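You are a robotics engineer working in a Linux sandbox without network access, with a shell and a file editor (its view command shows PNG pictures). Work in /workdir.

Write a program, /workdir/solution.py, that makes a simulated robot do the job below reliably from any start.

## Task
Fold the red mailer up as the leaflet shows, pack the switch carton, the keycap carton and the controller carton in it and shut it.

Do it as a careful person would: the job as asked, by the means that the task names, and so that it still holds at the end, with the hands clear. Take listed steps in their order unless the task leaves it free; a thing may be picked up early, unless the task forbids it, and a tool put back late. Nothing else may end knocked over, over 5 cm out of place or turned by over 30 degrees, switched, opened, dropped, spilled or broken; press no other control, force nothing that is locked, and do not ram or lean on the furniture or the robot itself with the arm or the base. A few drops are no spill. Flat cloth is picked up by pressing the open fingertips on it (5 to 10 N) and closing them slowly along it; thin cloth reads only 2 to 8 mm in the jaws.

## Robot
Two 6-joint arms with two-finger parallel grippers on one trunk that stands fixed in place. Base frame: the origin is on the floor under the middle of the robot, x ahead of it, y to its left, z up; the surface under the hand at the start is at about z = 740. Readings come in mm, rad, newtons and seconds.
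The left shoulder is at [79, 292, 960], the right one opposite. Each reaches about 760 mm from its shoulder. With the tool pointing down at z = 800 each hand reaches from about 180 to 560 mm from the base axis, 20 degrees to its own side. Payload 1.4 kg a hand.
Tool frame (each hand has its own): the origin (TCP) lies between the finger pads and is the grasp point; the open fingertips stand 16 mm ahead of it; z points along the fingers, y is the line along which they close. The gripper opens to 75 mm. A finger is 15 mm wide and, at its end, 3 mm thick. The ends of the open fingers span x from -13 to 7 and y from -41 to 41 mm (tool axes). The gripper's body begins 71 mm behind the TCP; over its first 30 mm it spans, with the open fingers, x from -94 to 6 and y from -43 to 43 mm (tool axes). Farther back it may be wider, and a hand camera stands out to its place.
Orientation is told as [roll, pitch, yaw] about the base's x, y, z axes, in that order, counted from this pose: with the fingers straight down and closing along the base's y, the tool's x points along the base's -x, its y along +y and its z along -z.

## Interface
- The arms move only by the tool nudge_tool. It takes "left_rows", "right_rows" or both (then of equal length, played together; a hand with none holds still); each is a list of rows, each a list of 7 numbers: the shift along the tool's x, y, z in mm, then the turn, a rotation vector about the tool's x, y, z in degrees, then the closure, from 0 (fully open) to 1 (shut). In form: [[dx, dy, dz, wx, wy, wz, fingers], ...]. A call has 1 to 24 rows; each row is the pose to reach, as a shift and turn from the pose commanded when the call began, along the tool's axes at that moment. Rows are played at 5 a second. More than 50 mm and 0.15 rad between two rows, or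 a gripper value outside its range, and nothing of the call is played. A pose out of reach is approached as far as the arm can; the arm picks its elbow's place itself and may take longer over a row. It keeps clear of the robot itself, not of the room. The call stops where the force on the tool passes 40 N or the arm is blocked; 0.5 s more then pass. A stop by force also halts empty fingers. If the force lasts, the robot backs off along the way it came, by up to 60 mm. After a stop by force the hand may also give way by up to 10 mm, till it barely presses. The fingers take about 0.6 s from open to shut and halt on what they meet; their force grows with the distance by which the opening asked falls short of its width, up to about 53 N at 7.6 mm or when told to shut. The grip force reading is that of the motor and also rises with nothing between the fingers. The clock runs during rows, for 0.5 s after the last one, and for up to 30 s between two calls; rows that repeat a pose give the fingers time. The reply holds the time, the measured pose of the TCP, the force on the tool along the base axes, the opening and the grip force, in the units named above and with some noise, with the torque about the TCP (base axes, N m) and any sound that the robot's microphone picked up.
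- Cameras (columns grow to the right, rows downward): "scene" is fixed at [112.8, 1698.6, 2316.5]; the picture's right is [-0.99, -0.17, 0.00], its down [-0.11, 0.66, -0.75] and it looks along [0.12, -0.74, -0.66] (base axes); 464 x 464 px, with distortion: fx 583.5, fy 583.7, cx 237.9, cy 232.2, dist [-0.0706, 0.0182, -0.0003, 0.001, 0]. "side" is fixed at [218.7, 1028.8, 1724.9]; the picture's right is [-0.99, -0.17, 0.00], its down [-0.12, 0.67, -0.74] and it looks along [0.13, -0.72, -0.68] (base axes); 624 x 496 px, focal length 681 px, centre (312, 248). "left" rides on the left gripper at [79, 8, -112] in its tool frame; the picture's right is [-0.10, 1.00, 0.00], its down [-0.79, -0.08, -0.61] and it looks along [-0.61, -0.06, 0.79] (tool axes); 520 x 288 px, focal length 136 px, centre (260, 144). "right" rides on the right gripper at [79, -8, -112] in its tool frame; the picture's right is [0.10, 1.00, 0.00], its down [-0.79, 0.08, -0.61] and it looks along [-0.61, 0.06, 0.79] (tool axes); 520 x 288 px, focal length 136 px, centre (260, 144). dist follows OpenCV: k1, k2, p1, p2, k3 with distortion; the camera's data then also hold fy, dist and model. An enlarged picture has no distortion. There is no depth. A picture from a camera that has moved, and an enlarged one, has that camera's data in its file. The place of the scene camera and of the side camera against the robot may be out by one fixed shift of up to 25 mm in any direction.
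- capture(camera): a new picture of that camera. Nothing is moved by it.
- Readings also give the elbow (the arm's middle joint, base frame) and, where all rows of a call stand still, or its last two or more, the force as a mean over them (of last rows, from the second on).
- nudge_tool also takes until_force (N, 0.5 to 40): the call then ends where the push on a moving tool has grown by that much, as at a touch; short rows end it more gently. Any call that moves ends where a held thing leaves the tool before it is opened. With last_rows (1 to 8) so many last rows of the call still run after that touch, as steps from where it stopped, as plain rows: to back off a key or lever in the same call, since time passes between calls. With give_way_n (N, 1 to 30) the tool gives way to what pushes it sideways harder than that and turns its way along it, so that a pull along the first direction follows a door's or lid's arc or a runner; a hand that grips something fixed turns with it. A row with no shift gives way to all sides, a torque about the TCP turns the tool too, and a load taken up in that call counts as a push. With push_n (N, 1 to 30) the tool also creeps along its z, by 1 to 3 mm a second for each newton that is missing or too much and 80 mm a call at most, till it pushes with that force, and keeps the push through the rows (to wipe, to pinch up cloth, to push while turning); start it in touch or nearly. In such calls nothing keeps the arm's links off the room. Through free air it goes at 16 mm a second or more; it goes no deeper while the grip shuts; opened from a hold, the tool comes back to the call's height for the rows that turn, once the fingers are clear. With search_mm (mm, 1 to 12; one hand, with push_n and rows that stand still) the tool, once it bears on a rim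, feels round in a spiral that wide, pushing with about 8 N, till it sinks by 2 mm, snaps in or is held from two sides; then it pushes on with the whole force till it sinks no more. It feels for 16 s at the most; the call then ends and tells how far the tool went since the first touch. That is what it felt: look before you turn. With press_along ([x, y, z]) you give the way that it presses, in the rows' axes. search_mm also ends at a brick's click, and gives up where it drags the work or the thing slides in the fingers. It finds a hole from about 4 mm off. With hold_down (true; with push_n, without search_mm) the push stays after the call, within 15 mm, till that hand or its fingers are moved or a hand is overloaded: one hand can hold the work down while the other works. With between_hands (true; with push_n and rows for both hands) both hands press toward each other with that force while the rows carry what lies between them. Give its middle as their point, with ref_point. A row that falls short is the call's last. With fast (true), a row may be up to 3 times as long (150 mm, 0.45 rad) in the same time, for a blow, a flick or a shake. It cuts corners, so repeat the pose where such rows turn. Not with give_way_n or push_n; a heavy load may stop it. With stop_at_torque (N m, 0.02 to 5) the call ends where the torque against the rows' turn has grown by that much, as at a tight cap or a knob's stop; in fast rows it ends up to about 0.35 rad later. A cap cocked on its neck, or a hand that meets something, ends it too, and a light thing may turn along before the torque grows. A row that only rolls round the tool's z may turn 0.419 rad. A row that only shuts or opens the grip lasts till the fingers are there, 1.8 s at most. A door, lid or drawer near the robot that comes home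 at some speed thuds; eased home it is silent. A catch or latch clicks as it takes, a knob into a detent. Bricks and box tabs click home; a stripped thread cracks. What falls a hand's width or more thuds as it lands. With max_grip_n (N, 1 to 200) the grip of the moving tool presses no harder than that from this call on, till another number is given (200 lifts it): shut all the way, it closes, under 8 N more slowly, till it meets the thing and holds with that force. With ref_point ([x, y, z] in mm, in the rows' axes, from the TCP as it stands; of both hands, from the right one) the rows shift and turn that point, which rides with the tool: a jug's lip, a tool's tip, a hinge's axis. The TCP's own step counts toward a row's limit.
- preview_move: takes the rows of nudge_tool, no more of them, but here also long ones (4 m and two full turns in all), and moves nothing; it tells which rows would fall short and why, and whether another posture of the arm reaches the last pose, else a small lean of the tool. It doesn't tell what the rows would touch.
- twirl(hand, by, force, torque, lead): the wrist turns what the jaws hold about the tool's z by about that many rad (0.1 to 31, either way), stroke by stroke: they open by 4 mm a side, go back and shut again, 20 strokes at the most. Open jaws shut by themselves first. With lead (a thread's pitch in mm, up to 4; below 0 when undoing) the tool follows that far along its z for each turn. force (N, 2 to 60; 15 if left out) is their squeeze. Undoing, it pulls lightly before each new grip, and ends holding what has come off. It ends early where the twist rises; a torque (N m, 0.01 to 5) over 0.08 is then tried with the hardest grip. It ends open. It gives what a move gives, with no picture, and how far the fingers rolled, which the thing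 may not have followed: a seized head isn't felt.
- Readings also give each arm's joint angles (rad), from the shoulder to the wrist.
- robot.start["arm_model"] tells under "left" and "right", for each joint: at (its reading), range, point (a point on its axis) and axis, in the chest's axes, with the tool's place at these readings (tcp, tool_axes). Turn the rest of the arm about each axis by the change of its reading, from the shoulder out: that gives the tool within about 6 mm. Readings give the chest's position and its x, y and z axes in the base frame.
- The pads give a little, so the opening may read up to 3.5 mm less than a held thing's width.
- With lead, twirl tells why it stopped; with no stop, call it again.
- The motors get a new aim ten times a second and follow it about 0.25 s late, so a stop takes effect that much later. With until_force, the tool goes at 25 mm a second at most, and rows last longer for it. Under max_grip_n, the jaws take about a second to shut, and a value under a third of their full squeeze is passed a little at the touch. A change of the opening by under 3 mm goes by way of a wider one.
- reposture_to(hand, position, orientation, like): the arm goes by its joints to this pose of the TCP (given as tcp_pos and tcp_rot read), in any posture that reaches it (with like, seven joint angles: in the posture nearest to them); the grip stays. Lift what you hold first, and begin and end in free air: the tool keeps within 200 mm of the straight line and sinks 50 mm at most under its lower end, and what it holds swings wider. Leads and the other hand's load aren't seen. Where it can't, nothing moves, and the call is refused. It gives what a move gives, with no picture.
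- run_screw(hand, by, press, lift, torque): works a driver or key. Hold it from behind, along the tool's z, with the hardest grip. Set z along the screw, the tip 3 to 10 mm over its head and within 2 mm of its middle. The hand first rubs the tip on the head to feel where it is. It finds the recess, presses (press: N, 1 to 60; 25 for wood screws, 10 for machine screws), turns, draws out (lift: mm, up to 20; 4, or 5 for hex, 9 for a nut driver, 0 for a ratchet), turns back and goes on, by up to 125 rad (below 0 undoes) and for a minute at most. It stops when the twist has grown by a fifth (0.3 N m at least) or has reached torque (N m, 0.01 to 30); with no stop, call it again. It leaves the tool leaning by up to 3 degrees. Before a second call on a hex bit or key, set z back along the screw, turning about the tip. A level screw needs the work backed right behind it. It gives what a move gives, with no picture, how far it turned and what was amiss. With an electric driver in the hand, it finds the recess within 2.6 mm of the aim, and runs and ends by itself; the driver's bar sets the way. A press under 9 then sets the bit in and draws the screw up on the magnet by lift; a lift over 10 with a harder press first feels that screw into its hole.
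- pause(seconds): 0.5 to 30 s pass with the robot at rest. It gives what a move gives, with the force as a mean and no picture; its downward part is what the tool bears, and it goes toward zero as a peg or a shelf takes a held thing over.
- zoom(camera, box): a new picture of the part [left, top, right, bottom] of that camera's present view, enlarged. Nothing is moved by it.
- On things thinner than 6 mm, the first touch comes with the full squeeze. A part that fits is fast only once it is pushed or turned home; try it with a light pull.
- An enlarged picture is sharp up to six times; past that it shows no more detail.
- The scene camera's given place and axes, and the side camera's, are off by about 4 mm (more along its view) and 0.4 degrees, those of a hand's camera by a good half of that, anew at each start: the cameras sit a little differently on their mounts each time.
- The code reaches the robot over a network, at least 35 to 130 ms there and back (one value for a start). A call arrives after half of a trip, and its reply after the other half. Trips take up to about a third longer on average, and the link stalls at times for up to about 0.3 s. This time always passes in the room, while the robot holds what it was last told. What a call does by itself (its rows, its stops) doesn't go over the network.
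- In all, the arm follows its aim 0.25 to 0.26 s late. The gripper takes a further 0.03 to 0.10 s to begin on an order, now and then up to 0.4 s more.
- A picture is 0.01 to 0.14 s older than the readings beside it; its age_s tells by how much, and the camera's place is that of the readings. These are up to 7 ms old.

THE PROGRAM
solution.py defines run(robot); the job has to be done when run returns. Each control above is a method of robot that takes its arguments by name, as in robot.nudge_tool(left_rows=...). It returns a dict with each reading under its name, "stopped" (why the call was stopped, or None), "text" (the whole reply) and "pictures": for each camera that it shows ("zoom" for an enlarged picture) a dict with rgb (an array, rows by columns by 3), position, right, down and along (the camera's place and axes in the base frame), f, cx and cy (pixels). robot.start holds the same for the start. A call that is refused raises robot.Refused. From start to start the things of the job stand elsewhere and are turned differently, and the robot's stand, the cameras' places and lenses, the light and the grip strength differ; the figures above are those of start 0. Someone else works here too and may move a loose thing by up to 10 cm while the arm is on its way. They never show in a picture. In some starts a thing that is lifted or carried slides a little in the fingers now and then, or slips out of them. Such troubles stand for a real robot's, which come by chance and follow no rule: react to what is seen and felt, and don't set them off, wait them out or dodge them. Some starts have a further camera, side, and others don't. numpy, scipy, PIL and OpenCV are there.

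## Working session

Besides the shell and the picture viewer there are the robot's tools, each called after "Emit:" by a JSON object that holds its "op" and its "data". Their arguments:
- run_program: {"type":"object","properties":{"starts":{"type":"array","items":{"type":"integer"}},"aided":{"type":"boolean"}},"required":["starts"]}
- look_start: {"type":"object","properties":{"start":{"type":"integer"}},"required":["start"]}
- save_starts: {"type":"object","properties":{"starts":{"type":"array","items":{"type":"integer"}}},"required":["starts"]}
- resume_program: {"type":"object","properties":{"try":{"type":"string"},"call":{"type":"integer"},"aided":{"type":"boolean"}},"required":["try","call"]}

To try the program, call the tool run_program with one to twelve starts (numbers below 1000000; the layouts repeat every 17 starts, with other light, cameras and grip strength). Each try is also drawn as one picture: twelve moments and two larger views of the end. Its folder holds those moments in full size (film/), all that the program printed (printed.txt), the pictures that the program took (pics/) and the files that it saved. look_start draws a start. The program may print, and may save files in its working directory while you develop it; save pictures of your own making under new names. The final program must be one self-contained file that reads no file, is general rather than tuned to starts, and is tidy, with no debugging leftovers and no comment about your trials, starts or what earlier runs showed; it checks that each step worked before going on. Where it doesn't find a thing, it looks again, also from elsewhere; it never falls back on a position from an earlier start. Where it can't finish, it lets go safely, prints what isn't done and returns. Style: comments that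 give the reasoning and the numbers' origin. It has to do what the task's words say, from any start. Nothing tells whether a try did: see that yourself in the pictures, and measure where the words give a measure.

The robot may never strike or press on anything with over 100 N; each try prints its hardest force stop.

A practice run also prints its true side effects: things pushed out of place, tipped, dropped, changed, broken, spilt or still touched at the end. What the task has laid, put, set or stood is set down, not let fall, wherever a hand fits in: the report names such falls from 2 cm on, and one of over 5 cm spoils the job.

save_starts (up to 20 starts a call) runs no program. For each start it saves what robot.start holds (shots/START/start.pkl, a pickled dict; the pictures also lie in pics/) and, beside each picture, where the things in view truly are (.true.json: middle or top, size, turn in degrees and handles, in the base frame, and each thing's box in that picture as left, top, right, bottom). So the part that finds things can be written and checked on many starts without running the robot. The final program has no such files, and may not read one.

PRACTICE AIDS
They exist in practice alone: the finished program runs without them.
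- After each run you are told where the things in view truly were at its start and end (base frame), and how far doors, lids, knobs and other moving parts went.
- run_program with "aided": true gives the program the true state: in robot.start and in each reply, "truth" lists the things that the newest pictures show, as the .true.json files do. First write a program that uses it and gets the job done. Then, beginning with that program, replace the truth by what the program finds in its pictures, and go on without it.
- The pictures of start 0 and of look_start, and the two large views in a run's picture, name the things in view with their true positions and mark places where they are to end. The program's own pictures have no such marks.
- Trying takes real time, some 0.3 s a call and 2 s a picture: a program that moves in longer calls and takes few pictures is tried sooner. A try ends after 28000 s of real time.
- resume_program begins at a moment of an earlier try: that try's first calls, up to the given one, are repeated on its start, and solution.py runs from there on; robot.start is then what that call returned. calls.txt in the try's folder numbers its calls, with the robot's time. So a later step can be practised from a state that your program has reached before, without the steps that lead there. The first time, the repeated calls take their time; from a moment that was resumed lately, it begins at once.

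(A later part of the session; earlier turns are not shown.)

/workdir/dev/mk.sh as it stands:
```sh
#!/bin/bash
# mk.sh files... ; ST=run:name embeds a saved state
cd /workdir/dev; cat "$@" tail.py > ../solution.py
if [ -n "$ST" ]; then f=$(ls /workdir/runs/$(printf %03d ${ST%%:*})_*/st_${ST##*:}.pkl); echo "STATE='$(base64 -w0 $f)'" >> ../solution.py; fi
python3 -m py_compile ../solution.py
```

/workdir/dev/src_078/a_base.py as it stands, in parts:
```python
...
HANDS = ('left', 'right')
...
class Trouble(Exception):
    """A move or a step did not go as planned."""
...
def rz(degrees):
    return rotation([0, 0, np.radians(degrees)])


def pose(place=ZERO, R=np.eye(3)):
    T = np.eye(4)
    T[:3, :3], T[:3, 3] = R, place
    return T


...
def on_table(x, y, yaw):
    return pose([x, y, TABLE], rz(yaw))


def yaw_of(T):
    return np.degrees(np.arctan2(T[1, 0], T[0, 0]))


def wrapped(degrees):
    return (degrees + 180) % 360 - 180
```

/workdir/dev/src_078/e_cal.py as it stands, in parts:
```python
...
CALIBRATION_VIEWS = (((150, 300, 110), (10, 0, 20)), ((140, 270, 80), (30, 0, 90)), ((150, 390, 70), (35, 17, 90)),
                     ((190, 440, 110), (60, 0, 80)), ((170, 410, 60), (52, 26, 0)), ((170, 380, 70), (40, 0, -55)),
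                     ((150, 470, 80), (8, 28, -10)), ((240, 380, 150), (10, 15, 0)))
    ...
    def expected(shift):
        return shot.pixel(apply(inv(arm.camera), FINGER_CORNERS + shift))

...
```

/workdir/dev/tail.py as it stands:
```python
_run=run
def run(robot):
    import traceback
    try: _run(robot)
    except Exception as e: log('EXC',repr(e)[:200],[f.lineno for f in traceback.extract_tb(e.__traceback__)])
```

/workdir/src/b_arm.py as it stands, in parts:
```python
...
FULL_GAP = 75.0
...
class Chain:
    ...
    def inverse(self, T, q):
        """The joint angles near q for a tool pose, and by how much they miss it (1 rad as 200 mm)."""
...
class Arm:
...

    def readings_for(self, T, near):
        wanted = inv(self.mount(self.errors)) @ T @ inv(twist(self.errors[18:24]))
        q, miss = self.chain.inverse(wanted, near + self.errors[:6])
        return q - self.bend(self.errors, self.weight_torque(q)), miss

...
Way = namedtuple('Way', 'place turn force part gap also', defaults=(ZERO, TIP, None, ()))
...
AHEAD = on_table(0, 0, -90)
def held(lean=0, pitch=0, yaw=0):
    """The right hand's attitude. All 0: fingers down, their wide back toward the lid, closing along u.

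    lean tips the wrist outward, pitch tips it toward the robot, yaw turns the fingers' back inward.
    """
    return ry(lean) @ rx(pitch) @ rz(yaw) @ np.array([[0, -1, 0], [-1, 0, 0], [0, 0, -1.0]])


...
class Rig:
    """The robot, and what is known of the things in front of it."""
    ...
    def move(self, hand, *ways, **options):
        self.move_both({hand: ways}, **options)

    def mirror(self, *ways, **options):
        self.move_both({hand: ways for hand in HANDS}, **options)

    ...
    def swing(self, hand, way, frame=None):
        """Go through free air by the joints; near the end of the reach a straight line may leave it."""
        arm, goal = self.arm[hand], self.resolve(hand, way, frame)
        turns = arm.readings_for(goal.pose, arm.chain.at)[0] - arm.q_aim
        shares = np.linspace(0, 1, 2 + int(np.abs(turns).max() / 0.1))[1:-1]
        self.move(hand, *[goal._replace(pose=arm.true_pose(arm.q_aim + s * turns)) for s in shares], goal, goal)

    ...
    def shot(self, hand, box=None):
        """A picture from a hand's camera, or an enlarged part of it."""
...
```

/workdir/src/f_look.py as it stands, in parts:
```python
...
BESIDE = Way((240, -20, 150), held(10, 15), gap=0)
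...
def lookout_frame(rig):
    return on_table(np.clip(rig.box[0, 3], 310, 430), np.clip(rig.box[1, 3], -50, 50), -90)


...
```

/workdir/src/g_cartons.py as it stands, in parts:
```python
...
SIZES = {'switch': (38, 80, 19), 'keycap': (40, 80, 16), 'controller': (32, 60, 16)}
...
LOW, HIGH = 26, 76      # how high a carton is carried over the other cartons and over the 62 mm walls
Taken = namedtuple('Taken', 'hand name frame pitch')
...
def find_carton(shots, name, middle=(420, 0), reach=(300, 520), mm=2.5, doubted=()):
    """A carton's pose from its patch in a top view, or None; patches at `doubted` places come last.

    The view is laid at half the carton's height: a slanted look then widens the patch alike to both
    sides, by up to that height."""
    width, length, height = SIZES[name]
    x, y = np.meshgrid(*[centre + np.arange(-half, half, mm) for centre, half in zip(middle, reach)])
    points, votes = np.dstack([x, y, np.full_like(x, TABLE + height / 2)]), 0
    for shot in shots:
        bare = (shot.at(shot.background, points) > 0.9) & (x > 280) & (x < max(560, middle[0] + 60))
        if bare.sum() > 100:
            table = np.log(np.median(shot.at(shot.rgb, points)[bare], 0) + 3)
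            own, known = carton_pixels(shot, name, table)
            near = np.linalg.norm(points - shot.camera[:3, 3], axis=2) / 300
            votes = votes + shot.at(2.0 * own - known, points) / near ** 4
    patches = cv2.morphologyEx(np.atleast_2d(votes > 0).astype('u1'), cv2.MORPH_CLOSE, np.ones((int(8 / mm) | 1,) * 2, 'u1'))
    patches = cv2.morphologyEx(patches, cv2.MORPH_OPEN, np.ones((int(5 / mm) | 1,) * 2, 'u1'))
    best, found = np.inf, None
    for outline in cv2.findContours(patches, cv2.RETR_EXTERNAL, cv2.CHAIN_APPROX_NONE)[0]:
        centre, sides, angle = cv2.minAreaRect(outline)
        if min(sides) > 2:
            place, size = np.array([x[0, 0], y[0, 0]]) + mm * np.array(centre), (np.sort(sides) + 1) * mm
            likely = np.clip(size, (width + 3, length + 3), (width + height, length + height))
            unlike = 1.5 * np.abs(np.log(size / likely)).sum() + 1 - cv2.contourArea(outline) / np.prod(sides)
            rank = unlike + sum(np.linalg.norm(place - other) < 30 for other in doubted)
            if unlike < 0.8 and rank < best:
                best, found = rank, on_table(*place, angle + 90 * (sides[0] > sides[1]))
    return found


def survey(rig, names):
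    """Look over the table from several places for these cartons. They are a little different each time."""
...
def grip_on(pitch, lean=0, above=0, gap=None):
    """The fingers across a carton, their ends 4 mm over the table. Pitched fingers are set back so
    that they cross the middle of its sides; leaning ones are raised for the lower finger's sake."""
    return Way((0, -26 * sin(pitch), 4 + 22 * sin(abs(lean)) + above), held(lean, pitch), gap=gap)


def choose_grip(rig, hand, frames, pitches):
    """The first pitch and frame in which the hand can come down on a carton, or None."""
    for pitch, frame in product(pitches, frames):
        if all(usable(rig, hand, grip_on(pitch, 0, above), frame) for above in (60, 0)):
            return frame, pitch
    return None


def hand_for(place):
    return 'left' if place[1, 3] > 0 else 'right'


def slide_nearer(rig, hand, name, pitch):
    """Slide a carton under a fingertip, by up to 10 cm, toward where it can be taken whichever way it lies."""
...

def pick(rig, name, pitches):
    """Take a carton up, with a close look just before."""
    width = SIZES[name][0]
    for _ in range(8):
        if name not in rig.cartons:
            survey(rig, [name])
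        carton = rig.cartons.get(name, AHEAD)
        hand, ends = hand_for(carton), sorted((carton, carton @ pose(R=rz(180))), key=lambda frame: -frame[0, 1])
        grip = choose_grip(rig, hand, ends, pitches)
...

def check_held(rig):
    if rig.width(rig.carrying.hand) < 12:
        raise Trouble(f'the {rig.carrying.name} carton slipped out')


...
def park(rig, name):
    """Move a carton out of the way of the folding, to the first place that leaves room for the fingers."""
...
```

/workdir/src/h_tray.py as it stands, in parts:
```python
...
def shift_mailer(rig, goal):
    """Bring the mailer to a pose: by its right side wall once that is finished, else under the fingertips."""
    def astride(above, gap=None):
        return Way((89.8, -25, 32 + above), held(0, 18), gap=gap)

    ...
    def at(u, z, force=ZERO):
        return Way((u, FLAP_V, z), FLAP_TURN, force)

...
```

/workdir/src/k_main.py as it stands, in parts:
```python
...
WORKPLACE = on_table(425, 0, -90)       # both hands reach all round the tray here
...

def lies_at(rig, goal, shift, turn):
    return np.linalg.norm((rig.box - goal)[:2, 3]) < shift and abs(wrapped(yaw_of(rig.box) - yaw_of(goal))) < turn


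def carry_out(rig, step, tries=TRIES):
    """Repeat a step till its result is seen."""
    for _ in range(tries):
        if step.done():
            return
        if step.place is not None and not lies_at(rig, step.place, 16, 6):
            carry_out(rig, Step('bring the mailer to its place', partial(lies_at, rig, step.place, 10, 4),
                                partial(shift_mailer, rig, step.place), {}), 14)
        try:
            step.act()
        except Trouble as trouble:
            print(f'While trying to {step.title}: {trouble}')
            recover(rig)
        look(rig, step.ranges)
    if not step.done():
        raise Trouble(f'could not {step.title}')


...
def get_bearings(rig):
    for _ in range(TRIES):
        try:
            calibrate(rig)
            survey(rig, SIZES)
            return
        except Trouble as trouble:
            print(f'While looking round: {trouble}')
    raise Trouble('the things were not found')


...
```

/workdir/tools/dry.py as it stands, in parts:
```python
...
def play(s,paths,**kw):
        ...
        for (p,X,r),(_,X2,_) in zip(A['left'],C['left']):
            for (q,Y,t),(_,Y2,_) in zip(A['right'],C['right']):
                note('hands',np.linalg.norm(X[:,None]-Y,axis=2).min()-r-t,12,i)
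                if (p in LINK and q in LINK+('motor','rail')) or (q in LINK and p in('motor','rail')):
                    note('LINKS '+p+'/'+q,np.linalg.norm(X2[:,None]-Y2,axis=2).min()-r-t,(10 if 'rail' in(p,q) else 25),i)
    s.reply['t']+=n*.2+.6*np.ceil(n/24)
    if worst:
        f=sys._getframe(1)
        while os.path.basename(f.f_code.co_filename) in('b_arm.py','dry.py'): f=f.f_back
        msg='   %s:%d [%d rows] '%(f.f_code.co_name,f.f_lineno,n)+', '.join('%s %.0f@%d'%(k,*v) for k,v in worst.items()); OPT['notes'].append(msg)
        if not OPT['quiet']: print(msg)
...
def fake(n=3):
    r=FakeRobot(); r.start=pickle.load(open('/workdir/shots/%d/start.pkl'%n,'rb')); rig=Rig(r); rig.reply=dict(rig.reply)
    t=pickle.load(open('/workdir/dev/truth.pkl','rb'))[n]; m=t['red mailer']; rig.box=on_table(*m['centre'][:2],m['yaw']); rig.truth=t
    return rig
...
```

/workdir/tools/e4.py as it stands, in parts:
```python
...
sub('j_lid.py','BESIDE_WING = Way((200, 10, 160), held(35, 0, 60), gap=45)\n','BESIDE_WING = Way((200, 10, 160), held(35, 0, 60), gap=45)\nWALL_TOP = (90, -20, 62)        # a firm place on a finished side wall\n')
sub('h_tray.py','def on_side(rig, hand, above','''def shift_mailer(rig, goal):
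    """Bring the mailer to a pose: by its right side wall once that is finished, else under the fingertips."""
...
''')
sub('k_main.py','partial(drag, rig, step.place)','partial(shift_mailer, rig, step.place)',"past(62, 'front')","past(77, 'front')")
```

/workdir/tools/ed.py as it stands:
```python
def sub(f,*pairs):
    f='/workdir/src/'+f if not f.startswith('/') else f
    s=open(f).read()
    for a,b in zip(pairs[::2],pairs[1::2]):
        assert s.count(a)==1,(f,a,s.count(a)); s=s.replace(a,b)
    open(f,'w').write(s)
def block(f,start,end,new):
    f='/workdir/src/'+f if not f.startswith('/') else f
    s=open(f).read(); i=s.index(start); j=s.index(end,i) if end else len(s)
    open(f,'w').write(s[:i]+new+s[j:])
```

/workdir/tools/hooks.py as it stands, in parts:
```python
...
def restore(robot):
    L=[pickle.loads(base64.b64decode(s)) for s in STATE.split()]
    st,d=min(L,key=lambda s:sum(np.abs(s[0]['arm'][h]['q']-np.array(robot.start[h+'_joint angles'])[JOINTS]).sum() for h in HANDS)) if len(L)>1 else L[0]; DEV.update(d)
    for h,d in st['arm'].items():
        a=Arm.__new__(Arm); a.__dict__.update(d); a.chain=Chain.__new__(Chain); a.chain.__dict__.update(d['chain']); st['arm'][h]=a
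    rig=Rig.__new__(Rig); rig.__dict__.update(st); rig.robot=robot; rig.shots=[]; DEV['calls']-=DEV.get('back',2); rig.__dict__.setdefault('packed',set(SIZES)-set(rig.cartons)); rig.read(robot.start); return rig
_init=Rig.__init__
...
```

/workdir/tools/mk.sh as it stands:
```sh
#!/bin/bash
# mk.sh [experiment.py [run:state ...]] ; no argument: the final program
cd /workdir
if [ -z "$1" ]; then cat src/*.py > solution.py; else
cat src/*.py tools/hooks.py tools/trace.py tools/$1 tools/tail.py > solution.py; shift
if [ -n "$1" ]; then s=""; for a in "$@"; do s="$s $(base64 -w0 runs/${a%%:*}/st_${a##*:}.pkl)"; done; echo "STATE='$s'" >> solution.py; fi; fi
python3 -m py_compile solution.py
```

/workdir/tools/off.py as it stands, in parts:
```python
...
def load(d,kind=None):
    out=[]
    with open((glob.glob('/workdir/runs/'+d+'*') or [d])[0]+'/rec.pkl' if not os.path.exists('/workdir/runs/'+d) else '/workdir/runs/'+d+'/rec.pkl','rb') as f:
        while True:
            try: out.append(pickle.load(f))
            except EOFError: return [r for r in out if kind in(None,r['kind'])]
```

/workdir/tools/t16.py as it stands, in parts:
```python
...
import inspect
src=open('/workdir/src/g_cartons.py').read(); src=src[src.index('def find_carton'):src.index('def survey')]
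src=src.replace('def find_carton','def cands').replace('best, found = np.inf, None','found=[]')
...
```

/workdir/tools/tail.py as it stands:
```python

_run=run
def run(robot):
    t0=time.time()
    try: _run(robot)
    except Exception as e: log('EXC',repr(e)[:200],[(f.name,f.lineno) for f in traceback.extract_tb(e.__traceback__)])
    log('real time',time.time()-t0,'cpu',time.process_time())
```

```bash
cd /workdir/tools; cat > e6.py <<'E'
from ed import *
sub('g_cartons.py','if unlike < 0.8 and','if unlike < 0.7 and')
block('g_cartons.py','def pick(','def check_held','''def look_closely(rig, name, pitches):
    """Hover over a carton and see it from near. Tell the hand, its pitch, and whether it can take the
    carton or only touch it; or None if the carton does not lie as expected."""
    carton = rig.cartons.pop(name)
    hand, ends = hand_for(carton), sorted((carton, carton @ pose(R=rz(180))), key=lambda frame: -frame[0, 1])
    grip = choose_grip(rig, hand, ends, pitches)
    touch = grip or choose_grip(rig, hand, [on_table(*carton[:2, 3], -90)], (0, -16, 25, 37, 46))
    if touch:
        frame, pitch = touch
        rig.swing(hand, grip_on(pitch, 0, 60, FULL_GAP), frame)
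        seen = find_carton([rig.shot(hand, [160, 10, 360, 170])], name, frame[:2, 3], (90, 90), 1)
        if seen is not None:
            rig.cartons[name] = seen = seen @ pose(R=rz(180 * (seen[:3, 0] @ frame[:3, 0] < 0)))
            return (hand, pitch, bool(grip)) if near(seen, frame, 25, 15 if grip else 180) else None
    rig.doubted.append(carton[:2, 3])
    return None


def pick(rig, name, pitches):
    """Take a carton up, with a close look just before."""
    width = SIZES[name][0]
    for _ in range(8):
        if name not in rig.cartons:
            survey(rig, [name])
        sight = name in rig.cartons and look_closely(rig, name, pitches)
        if not sight:
            continue
        (hand, pitch, in_reach), frame = sight, rig.cartons[name]
        if not in_reach:
            slide_nearer(rig, hand, name, pitch)
            continue
        rig.move(hand, *[grip_on(pitch, 0, above, width + 24) for above in (28, 12, 0, 0)], frame=frame)
        rig.grip([hand], 0, 20)
        if 12 < rig.width(hand) < width + 6:
            rig.carrying = Taken(hand, name, frame, pitch)
            rig.move(hand, grip_on(pitch, 0, LOW), frame=frame)
            return rig.carrying
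        rig.grip([hand], FULL_GAP)
        rig.move(hand, grip_on(pitch, 0, 60), frame=frame)
    raise Trouble(f'the {name} carton could not be found and picked up')


''')
sub('a_base.py','''def wrapped(degrees):
    return (degrees + 180) % 360 - 180
''','''def wrapped(degrees):
    return (degrees + 180) % 360 - 180


def near(A, B, shift, turn):
    """Whether two poses on the table differ by less than a shift and a turn."""
    return np.linalg.norm((A - B)[:2, 3]) < shift and abs(wrapped(yaw_of(A) - yaw_of(B))) < turn
''')
sub('g_cartons.py','''            near = np.linalg.norm(points - shot.camera[:3, 3], axis=2) / 300
            votes = votes + shot.at(2.0 * own - known, points) / near ** 4''','''            distance = np.linalg.norm(points - shot.camera[:3, 3], axis=2) / 300
            votes = votes + shot.at(2.0 * own - known, points) / distance ** 4''')
sub('b_arm.py','def readings_for(self, T, near):','def readings_for(self, T, guess):','self.chain.inverse(wanted, near + self.errors[:6])','self.chain.inverse(wanted, guess + self.errors[:6])')
sub('k_main.py','''def lies_at(rig, goal, shift, turn):
    return np.linalg.norm((rig.box - goal)[:2, 3]) < shift and abs(wrapped(yaw_of(rig.box) - yaw_of(goal))) < turn


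''','',"not lies_at(rig, step.place, 16, 6)","not near(rig.box, step.place, 16, 6)","partial(lies_at, rig, step.place, 10, 4)","lambda: near(rig.box, step.place, 10, 4)",
"the things were not found","the mailer was not found")
E
python3 e6.py; cat > t17.py <<'E'
from dry import *
import dry
T=pickle.load(open('/workdir/dev/truth.pkl','rb'))
Rig.width=lambda s,h:s.arm[h].gap if s.arm[h].gap else 30
Rig.shot=lambda s,h,b=None:None
G=pick.__globals__
for n in(2,4,10,13,15,16):
    print('####',n); rig=fake(3); m=T[n]['red mailer']; rig.box=on_table(*m['centre'][:2],m['yaw'])
    W={k:on_table(*T[n][k+' carton']['centre'][:2],T[n][k+' carton']['yaw']-90) for k in SIZES}
    G['find_carton']=lambda shots,name,*a,**k:W[name]
    def sl(rig,h,name,p,f=slide_nearer): f(rig,h,name,p); W[name]=rig.cartons[name]; print('   slid',name,p,W[name][:2,3].round())
    G['slide_nearer']=sl
    rig.mirror(Way(*[CALIBRATION_VIEWS[-1][0]],held(*CALIBRATION_VIEWS[-1][1]),gap=0),frame=AHEAD); survey(rig,SIZES)
    for k in SIZES: park(rig,k); W[k]=rig.cartons[k]; rig.mirror(BESIDE,frame=lookout_frame(rig))
    G['slide_nearer']=slide_nearer if False else sl.__defaults__[0]
rig.fold={f"{h} {n}":a for h in HANDS for n,a in(("outer",90),("top",81),("inner",99),("front ear",90),("back ear",90))}; rig.fold.update(front=84,back=90,lid=3)
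for b in((445,25,-85),(380,-60,-100),(490,70,-80)):
    rig.box=on_table(*b); rig.mirror(BESIDE,frame=lookout_frame(rig)); shift_mailer(rig,WORKPLACE); rig.mirror(BESIDE,frame=lookout_frame(rig)); survey(rig,[]); rig.mirror(BESIDE,frame=lookout_frame(rig))
E
python3 t17.py 2>&1 | cut -c1-200
```

```text
#### 2
   pick:137 [5 rows] l.tip-switch 0@2, l.fin-switch 1@3
   pick:138 [4 rows] l.tip-switch 0@0, l.fin-switch 1@0
   pick:137 [4 rows] r.tip-keycap 0@1, r.fin-keycap 3@2
   pick:138 [4 rows] r.tip-keycap 0@0, r.fin-keycap 3@0
   pick:141 [1 rows] r.tip-keycap 8@0
   pick:137 [5 rows] r.tip-controller 0@2, r.fin-controller 2@3
   pick:138 [4 rows] r.tip-controller 0@0, r.fin-controller 2@0
#### 4
   pick:137 [5 rows] l.tip-switch 0@2, l.fin-switch 2@3
   pick:138 [4 rows] l.tip-switch 0@0, l.fin-switch 2@0
   pick:137 [4 rows] r.tip-keycap 0@1, r.fin-keycap 2@2
   pick:138 [4 rows] r.tip-keycap 0@0, r.fin-keycap 2@0
   slide_nearer:101 [22 rows] r.tip-controller 0@10, CMD r.cam-shoulder 74@11, CMD r.cam-shelf 15@13
   slid controller 0 [ 304. -378.]
   pick:137 [5 rows] r.tip-controller 0@2, r.fin-controller 2@3
   pick:138 [4 rows] r.tip-controller 0@0, r.fin-controller 2@0
#### 10
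   pick:137 [5 rows] l.tip-switch 0@2, l.fin-switch 2@3
   pick:138 [4 rows] l.tip-switch 0@0, l.fin-switch 2@0
   pick:137 [4 rows] r.tip-keycap 0@1, r.fin-keycap 2@2
   pick:138 [4 rows] r.tip-keycap 0@0, r.fin-keycap 2@0
   look_closely:115 [12 rows] CMD r.cam-shoulder 55@10
   slide_nearer:101 [22 rows] CMD r.cam-shoulder 49@11, r.tip-controller 0@10, CMD r.cam-shelf 15@13
   slid controller 0 [ 317. -342.]
   pick:137 [5 rows] r.tip-controller 0@2, r.fin-controller 2@3
   pick:138 [4 rows] r.tip-controller 0@0, r.fin-controller 2@0
#### 13
   slide_nearer:101 [22 rows] l.tip-switch 0@10
   slid switch 25 [525. 310.]
   pick:137 [5 rows] l.tip-switch 0@2, l.fin-switch 2@3
   pick:138 [4 rows] l.tip-switch 0@0, l.fin-switch 2@0
   set_down:157 [4 rows] l.tip-switch 5@0, l.fin-switch 4@0
   pick:137 [4 rows] r.tip-keycap 0@1, r.fin-keycap 2@2
   pick:138 [4 rows] r.tip-keycap 0@0, r.fin-keycap 2@0
   pick:137 [5 rows] r.tip-controller 0@2, r.fin-controller 2@3
   pick:138 [4 rows] r.tip-controller 0@0, r.fin-controller 2@0
#### 15
   pick:137 [5 rows] l.tip-switch 0@2, l.fin-switch 3@3
   pick:138 [4 rows] l.tip-switch 0@0, l.fin-switch 3@0
   pick:141 [1 rows] l.tip-switch 8@0
   pick:137 [4 rows] r.tip-keycap 0@1, r.fin-keycap 2@2
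   pick:138 [4 rows] r.tip-keycap 0@0, r.fin-keycap 2@0
   pick:137 [5 rows] r.tip-controller 0@2, r.fin-controller 1@3
   pick:138 [4 rows] r.tip-controller 0@0, r.fin-controller 1@0
#### 16
   slide_nearer:101 [22 rows] l.tip-switch 0@10
   slid switch 25 [520. 340.]
   pick:137 [5 rows] l.tip-switch 0@2, l.fin-switch 2@3
   pick:138 [4 rows] l.tip-switch 0@0, l.fin-switch 2@0
   set_down:157 [4 rows] l.tip-switch 0@0, l.fin-switch 2@0
   pick:137 [4 rows] r.tip-keycap 0@1, r.fin-keycap 2@2
   pick:138 [4 rows] r.tip-keycap 0@0, r.fin-keycap 2@0
   pick:137 [5 rows] r.tip-controller 0@2, r.fin-controller 2@3
   pick:138 [4 rows] r.tip-controller 0@0, r.fin-controller 2@0
   shift_mailer:164 [9 rows] r.fin-tuck 2@5, r.rail-tuck 5@5, r.fin-lid 3@6, r.rail-lid 7@7, r.rail-rw 7@7, r.m5-tuck 6@7
   shift_mailer:165 [4 rows] r.fin-ro 1@0, r.fin-rt -1@0, r.fin-ri 1@0, r.fin-rfe -1@0, r.rail-lid 7@0, r.rail-rw 7@0, r.m5-tuck 6@1
   shift_mailer:167 [6 rows] r.fin-lid -1@2, r.fin-rt -1@3, r.fin-ri -1@1, r.fin-rw -1@2, r.rail-lid 0@2, r.rail-tuck -1@1, r.rail-rw -0@0, r.m5-tuck -6@0, r.fin-rfe -1@2, r.fin-ro -0@2
   shift_mailer:168 [7 rows] r.fin-ro -0@0, r.fin-rt -0@0, r.fin-ri -0@0, r.fin-rfe 3@0, r.rail-lid 7@0, r.rail-rw 7@0, r.m5-tuck 7@0, r.fin-lid 3@3, r.rail-tuck 5@4, r.fin-tuck 2@4
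   shift_mailer:164 [9 rows] r.fin-tuck 2@5, r.rail-tuck 5@5, r.fin-lid 3@6, r.rail-lid 7@7, r.rail-rw 7@7
   shift_mailer:165 [4 rows] r.fin-ro 1@0, r.fin-rt -1@0, r.fin-ri 1@0, r.fin-rfe -1@0, r.rail-lid 7@0, r.rail-rw 7@0
   shift_mailer:167 [6 rows] r.fin-ro 0@2, r.fin-rt -1@3, r.fin-ri 1@3, r.fin-rfe -1@3, r.rail-lid 7@3, r.rail-rw 7@3, r.m5-tuck 7@3
   shift_mailer:168 [7 rows] r.fin-ro -0@0, r.fin-rt -0@0, r.fin-ri -0@0, r.fin-rfe 3@0, r.rail-lid 7@0, r.rail-rw 7@0, r.m5-tuck 7@0, r.fin-lid 3@3, r.rail-tuck 5@4, r.fin-tuck 2@4
   shift_mailer:164 [10 rows] r.fin-tuck 2@6, r.rail-tuck 5@6, r.fin-lid 3@7, r.rail-lid 7@8, r.rail-rw 7@8, r.m5-tuck 6@9
   shift_mailer:165 [4 rows] r.fin-ro 1@0, r.fin-rt -1@0, r.fin-ri 1@0, r.fin-rfe -1@0, r.rail-lid 7@0, r.rail-rw 7@0, r.m5-tuck 6@0
   shift_mailer:167 [6 rows] r.fin-back 1@0, r.fin-lid -1@0, r.rail-lid -1@0, r.rail-tuck 2@2, r.rail-rw 0@1, r.motor-lid -28@0, r.motor-tuck -27@0, r.m5-tuck -19@0, r.fin-rw 1@1, r.motor-rw 4@1, r.fi
   shift_mailer:168 [7 rows] r.fin-ro -0@0, r.fin-rt -0@0, r.fin-ri -0@0, r.fin-rfe 3@0, r.rail-lid 7@0, r.rail-rw 7@0, r.m5-tuck 7@0, r.fin-lid 3@3, r.rail-tuck 5@4, r.fin-tuck 2@4
```

```bash
cd /workdir/tools; python3 - <<'E'
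from ed import *
sub('g_cartons.py','(0, -16, 25, 37, 46)','(-16, 0, 25, 37, 46)')
sub('h_tray.py','held(0, 18), gap=gap)','held(0, 27), gap=gap)')
E
python3 t17.py 2>&1 | grep -v "pick:\|set_down\|:167" | cut -c1-200; sed -i "s/rig.__dict__.setdefault('packed'/rig.__dict__.setdefault('doubted',[]); rig.__dict__.setdefault('packed'/" hooks.py; ./mk.sh full.py
```

```text
#### 2
#### 4
   slide_nearer:101 [22 rows] r.tip-controller 0@10
   slid controller -16 [ 304. -378.]
#### 10
   slide_nearer:101 [22 rows] r.tip-controller 0@10
   slid controller -16 [ 317. -342.]
#### 13
   slide_nearer:101 [22 rows] l.tip-switch 0@10
   slid switch 25 [525. 310.]
#### 15
#### 16
   slide_nearer:101 [22 rows] l.tip-switch 0@10
   slid switch 25 [520. 340.]
   shift_mailer:165 [4 rows] r.fin-ro 1@0, r.fin-rt -0@0, r.fin-ri 1@0, r.fin-rfe -1@0
   shift_mailer:168 [7 rows] r.fin-ro -0@0, r.fin-rt -0@0, r.fin-ri -0@0, r.fin-rfe 3@0
   shift_mailer:165 [4 rows] r.fin-ro 1@0, r.fin-rt -0@0, r.fin-ri 1@0, r.fin-rfe -1@0
   shift_mailer:168 [7 rows] r.fin-ro -0@0, r.fin-rt -0@0, r.fin-ri -0@0, r.fin-rfe 3@0
   shift_mailer:165 [4 rows] r.fin-ro 1@0, r.fin-rt -0@0, r.fin-ri 1@0, r.fin-rfe -1@0
   shift_mailer:168 [7 rows] r.fin-ro -0@0, r.fin-rt -0@0, r.fin-ri -0@0, r.fin-rfe 3@0
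```

```bash
cd /workdir; ls; ls runs | tail -8; wc -l src/*.py solution.py; cat tools/mk.sh
```

```text
__pycache__
dev
ortho0.py
pics
runs
shots
solution.py
src
start0
tools
080_start9
081_start0
082_start10
082_start3
082_start4
082_start5
082_start6
082_start8
   116 src/a_base.py
   277 src/b_arm.py
    79 src/c_model.py
   166 src/d_see.py
   101 src/e_cal.py
   141 src/f_look.py
   200 src/g_cartons.py
   263 src/h_tray.py
    50 src/i_pack.py
   118 src/j_lid.py
    92 src/k_main.py
  1743 solution.py
  3346 total
#!/bin/bash
# mk.sh [experiment.py [run:state ...]] ; no argument: the final program
cd /workdir
if [ -z "$1" ]; then cat src/*.py > solution.py; else
cat src/*.py tools/hooks.py tools/trace.py tools/$1 tools/tail.py > solution.py; shift
if [ -n "$1" ]; then s=""; for a in "$@"; do s="$s $(base64 -w0 runs/${a%%:*}/st_${a##*:}.pkl)"; done; echo "STATE='$s'" >> solution.py; fi; fi
python3 -m py_compile solution.py
```

```bash
cd /workdir; cat src/j_lid.py src/k_main.py
```

```text
# -------------------------------------------------------------------------------- shutting the lid
# `ajar` is the lid's angle over the tray. Tuck and wings spring back to about 50 degrees, so each of
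# them has to be held while it goes in: the wings first, as they meet the walls first.

BESIDE_WING = Way((200, 10, 160), held(35, 0, 60), gap=45)
WALL_TOP = (90, -20, 62)        # a firm place on a finished side wall


def ajar_of(rig):
    return 180 - rig.fold['back'] - rig.fold.get('lid', 0)


def on_wing(fold, wing, down=0, **rest):
    panel = panel_poses({**fold, 'right wing': wing})['right wing']
    return pinching(panel, (113, 172, CARD / 2), 28, force=(0, 0, -down), **rest)


def fold_tuck(rig):
    """Take the tuck from its side and turn it square, while the left hand steadies the lid by its wing."""
    start, wing = rig.fold.get('tuck', 0), rig.fold.get('left wing', 0)

    def bent(tuck, share):
        # The lid is drawn back to 98 degrees meanwhile, so that its own crease does not take a set.
        return {**rig.fold, 'tuck': tuck, 'lid': rig.fold.get('lid', 0) - share * (98 - ajar_of(rig))}

    def on_tuck(tuck, share, **rest):
        # Toward the end the wrist stays a little high, which keeps it off its limit.
        return pinching(panel_poses(bent(tuck, share))['tuck'], (57, 234, CARD / 2), 15, lean=90 + 4 * (tuck / 93) ** 2,
                        force=(0, share, 0), **rest)

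    rig.move_both({'right': [Way((200, 20, 190), held(40, 0, 60), gap=45), *[on_tuck(start, 0, out=out) for out in (75, 35, 0)]],
                   'left': [BESIDE_WING, *[on_wing(rig.fold, wing, out=out) for out in (55, 25, 0)]]})
    rig.grip(HANDS, 0, 40)
    for steps in (np.linspace((start, 0), (93, 1), 7)[1:], [(93, 1)] * 10, ((72, 0.5), (52, 0))):
        rig.move_both({'right': [on_tuck(*step) for step in steps],
                       'left': [on_wing(bent(*step), wing, 3) for step in steps]}, in_step=True)
    rig.move_both({'right': [on_tuck(52, 0, out=out, gap=22) for out in (0, 35, 75)],
                   'left': [on_wing(rig.fold, wing, out=out, gap=22) for out in (0, 25, 55)]}, max_grip_n=200)
    rig.fold['tuck'] = 50


def fold_wings(rig):
    """Take both wings by their tips and turn them square. A mere push would shove the tray away."""
    wings = {hand: rig.fold.get(f'{hand} wing', 0) for hand in HANDS}
    rig.move_both({hand: [BESIDE_WING, *[on_wing(rig.fold, wings[hand], out=out) for out in (55, 25, 0)]] for hand in HANDS})
    rig.grip(HANDS, 0, 35)
    rig.move_both({hand: [on_wing(rig.fold, angle, 2) for angle in np.linspace(wings[hand], 80, 5)[1:]] for hand in HANDS},
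                  in_step=True)
    for hand in HANDS:      # beyond 90 degrees the two wrists would meet, so they take turns
        rig.move(hand, on_wing(rig.fold, 89, 2), on_wing(rig.fold, 99, 2))
        rig.wait(SETTLE)
        rig.move(hand, on_wing(rig.fold, 80, 2))
    rig.mirror(on_wing(rig.fold, 67, 2), on_wing(rig.fold, 54))
    rig.mirror(*[on_wing(rig.fold, 54, out=out, gap=22) for out in (0, 25, 55)], max_grip_n=200)
    rig.fold.update({'left wing': 53, 'right wing': 53})


def lead_wings_in(rig):
    """Press both wings inward with a fingertip each and draw the lid down between the two.

    The fingers push straight at each other and a little down, so that the tray stays. The wings reach
    the side walls at 70 degrees. Each presses back with 4 N, which gives twice the friction that it
    takes to bend the lid. At 42 degrees they are deep enough to hold it there.
    """
    start, leaning = ajar_of(rig), rig.fold['back']

    def against(ajar, wing, force=0, down=0, off=0):
        back = np.interp(ajar, [75, 97], [90, leaning])
        panel = panel_poses({'back': back, 'lid': 180 - ajar - back, 'right wing': wing})['right wing']
        return Way(apply(panel, (107, 176, 0)) + [off, 0, off / 3], FLAP_TURN, (-force, 0, -down), (1, 2.2, 16), 0)

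    def bending(wing):
        first = against(start, wing + 6)
        return [*[shifted(first, (off, 0, off / 3)) for off in (70, 28, 12)],
                *[against(start, *step) for step in np.linspace((wing + 6, 0.7, 0), (98, 4, 1), 5)]]

    rig.move_both({hand: bending(rig.fold[f'{hand} wing']) for hand in HANDS}, in_step=True)
    rig.mirror(*[against(*step) for step in np.linspace((start - 6, 99, 4, 1), (42, 104, 4, 1.4), 9)])
    rig.mirror(against(42, 94, 2.5, 0.6), against(42, 88), against(42, 88, off=25), against(42, 88, off=70))
    rig.fold.update({'back': 90, 'lid': 46, 'left wing': 88, 'right wing': 88})


def squeezing(ajar, tuck, moment, above=0):
    """The open fingers astride the tuck's crease. Closing them folds the tuck under the lid; together
    they put `moment` on the lid's own crease."""
    on_tuck, on_lid = np.interp(tuck, [55, 118], [40, 33]), np.interp(tuck, [50, 110], [25, 31])
    poses, edge = panel_poses({'back': 90, 'lid': 90 - ajar, 'tuck': tuck}), PANELS['tuck'].at[1]
    far, near = apply(poses['lid'], (5, edge - on_lid, 0)), apply(poses['tuck'], (5, edge + on_tuck, 0))
    span, depth = far - near, edge - PANELS['lid'].at[1]
    tuck_force = 163 * np.clip((tuck - 52) / 41, 0, 1) / on_tuck
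    lid_force = max(0, moment - tuck_force * (on_tuck + depth * cos(tuck))) / (depth - on_lid)
    turn = rx(np.degrees(np.arctan2(span[2], span[1]))) @ held(np.interp(tuck / 2 - ajar, [-30, 10], [58, 40]), 0, 90)
    return Way((far + near) / 2 + [0, 0, above], turn, -tuck_force * rx(tuck - ajar)[:, 2] - lid_force * rx(-ajar)[:, 2],
               (4, 0, 16), np.linalg.norm(span))


def on_lid(ajar, pitch, gap, force, above=0):
    """The far finger alone on the lid."""
    return Way(on_panel({'back': 90, 'lid': 90 - ajar}, 'lid', (5, 178.6, 0)) + [0, 0, above], rx(pitch) @ held(40, 0, 90),
               rx(-ajar) @ [0, 0, -force], (4, -gap / 2, 16), gap)


def shut_lid(rig):
    """Fold the tuck under, lower it behind the front wall and press the lid home."""
    start, tuck, wall = ajar_of(rig), rig.fold['tuck'], (WALL_TOP, held(22, 12))
    rig.move_both({'left': [shifted(squeezing(start, tuck, 0), (110, -20, 60)), squeezing(start, tuck, 0, 35)],
                   'right': [Way((140, -25, 115), wall[1]), *land(*wall, 20)]})
    rig.move('left', squeezing(start, tuck, 0, 10), squeezing(start, tuck, 60, 2),
             *[squeezing(*step, 170) for step in np.linspace((start, tuck), (42, 114), 6)[1:]])
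    # From 100 degrees on, the tuck's edge passes inside the front wall; it does so with the lid at 29.
    rig.move('left', *[squeezing(*step, 260) for step in ((38, 114), (34, 114), (30, 114), (26, 114), (22, 112))])
    rig.move('left', *[on_lid(*step) for step in ((21, 20, 48, 4), (19, 5, 60, 5), (10, 3, 60, 7), (0, 0, 60, 8), (-2, 0, 60, 9))])
    rig.wait(SETTLE)
    rig.move('left', *[on_lid(0, 0, 60, 0, above) for above in (0, 15, 50)])
    rig.move('right', *unpin(*wall))
    rig.fold.update(back=90, lid=90, tuck=88)


# ---------------------------------------------------------------------------------------- the job

# `done` tells from the last look whether the step is needed; `ranges` bounds the creases that it moves;
# `place` is where the mailer has to lie for it.
Step = namedtuple('Step', 'title done act ranges place', defaults=(None,))
TRIES = 4
WORKPLACE = on_table(425, 0, -90)       # both hands reach all round the tray here


def recover(rig):
    if rig.carrying:
        put_back(rig)
    withdraw(rig)


def carry_out(rig, step, tries=TRIES):
    """Repeat a step till its result is seen."""
    for _ in range(tries):
        if step.done():
            return
        if step.place is not None and not near(rig.box, step.place, 16, 6):
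            carry_out(rig, Step('bring the mailer to its place', lambda: near(rig.box, step.place, 10, 4),
                                partial(shift_mailer, rig, step.place), {}), 14)
        try:
            step.act()
        except Trouble as trouble:
            print(f'While trying to {step.title}: {trouble}')
            recover(rig)
        look(rig, step.ranges)
    if not step.done():
        raise Trouble(f'could not {step.title}')


def plan(rig):
    """The steps in the leaflet's order, each with its test."""
    def past(least, *names):
        return lambda: all(rig.fold.get(name, 0) >= least for name in names)

    lid = {'back': (0, 96), 'lid': (-8, 16), 'right wing': (0, 24)}
    walls = {'front': (48, 96), 'back': (48, 96), 'lid': (-8, 8)}
    flaps = {'tuck': (0, 96), 'left wing': (0, 96), 'right wing': (0, 96)}
    for name in SIZES:
        yield Step(f'put the {name} carton aside', partial(parked, rig, name), partial(park, rig, name), {})
    # The flat lid reaches far, so the blank lies as near as the table's edge allows: it has lain that near before.
    nearest = apply(rig.box, RIM)[:, 0].min()
    yield Step('lift the back wall', past(55, 'back'), partial(lift_back, rig), lid,
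               on_table(np.clip(nearest + 55, 290, 370), -20, -90))
    yield Step('lift the front wall', past(14, 'front'), partial(start_front, rig), {**lid, 'front': (0, 40)}, WORKPLACE)
    yield Step('raise the front wall', past(77, 'front'), partial(raise_front, rig), {**walls, 'front': (0, 96)}, WORKPLACE)
    yield Step('raise the back wall', past(76, 'back'), partial(raise_back, rig), walls, WORKPLACE)
    for hand in ('right', 'left'):
        ears = f'{hand} front ear', f'{hand} back ear'
        yield Step(f'fold the {hand} ears in', past(74, *ears), partial(fold_ears, rig, hand),
                   {**walls, **dict.fromkeys(ears, (0, 96))}, WORKPLACE)
    for hand in ('right', 'left'):
        yield Step(f'roll the {hand} side wall', partial(side_stands, rig, hand), partial(roll_side, rig, hand),
                   {**walls, **{f'{hand} {name}': (0, 104) for name in ('outer', 'top', 'inner')}}, WORKPLACE)
    for name in BERTHS:
        yield Step(f'pack the {name} carton', partial(in_tray, rig, name), partial(pack, rig, name), {}, WORKPLACE)
    yield Step('fold the tuck', past(40, 'tuck'), partial(fold_tuck, rig), {**flaps, 'lid': (-8, 16)}, WORKPLACE)
    wings = 'left wing', 'right wing'
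    yield Step('fold the wings', past(36, *wings), partial(fold_wings, rig), flaps)
    yield Step('lead the wings in', lambda: past(78, *wings)() and ajar_of(rig) < 58, partial(lead_wings_in, rig),
               {'lid': (0, 96), **flaps})
    yield Step('shut the lid', lambda: past(78, 'tuck', *wings)() and ajar_of(rig) < 7, partial(shut_lid, rig),
               {'lid': (0, 96), **flaps})


def get_bearings(rig):
    for _ in range(TRIES):
        try:
            calibrate(rig)
            survey(rig, SIZES)
            return
        except Trouble as trouble:
            print(f'While looking round: {trouble}')
    raise Trouble('the mailer was not found')


def run(robot):
    rig, steps = Rig(robot), None
    try:
        get_bearings(rig)
        steps = list(plan(rig))
        while steps:
            carry_out(rig, steps[0])
            steps.pop(0)
        print('The mailer is folded, packed and shut.')
    except Trouble as trouble:
        print(f'Stopped: {trouble}. Not done:', '; '.join(step.title for step in steps) if steps else 'the whole job')
        with suppress(Trouble):
            recover(rig)
```

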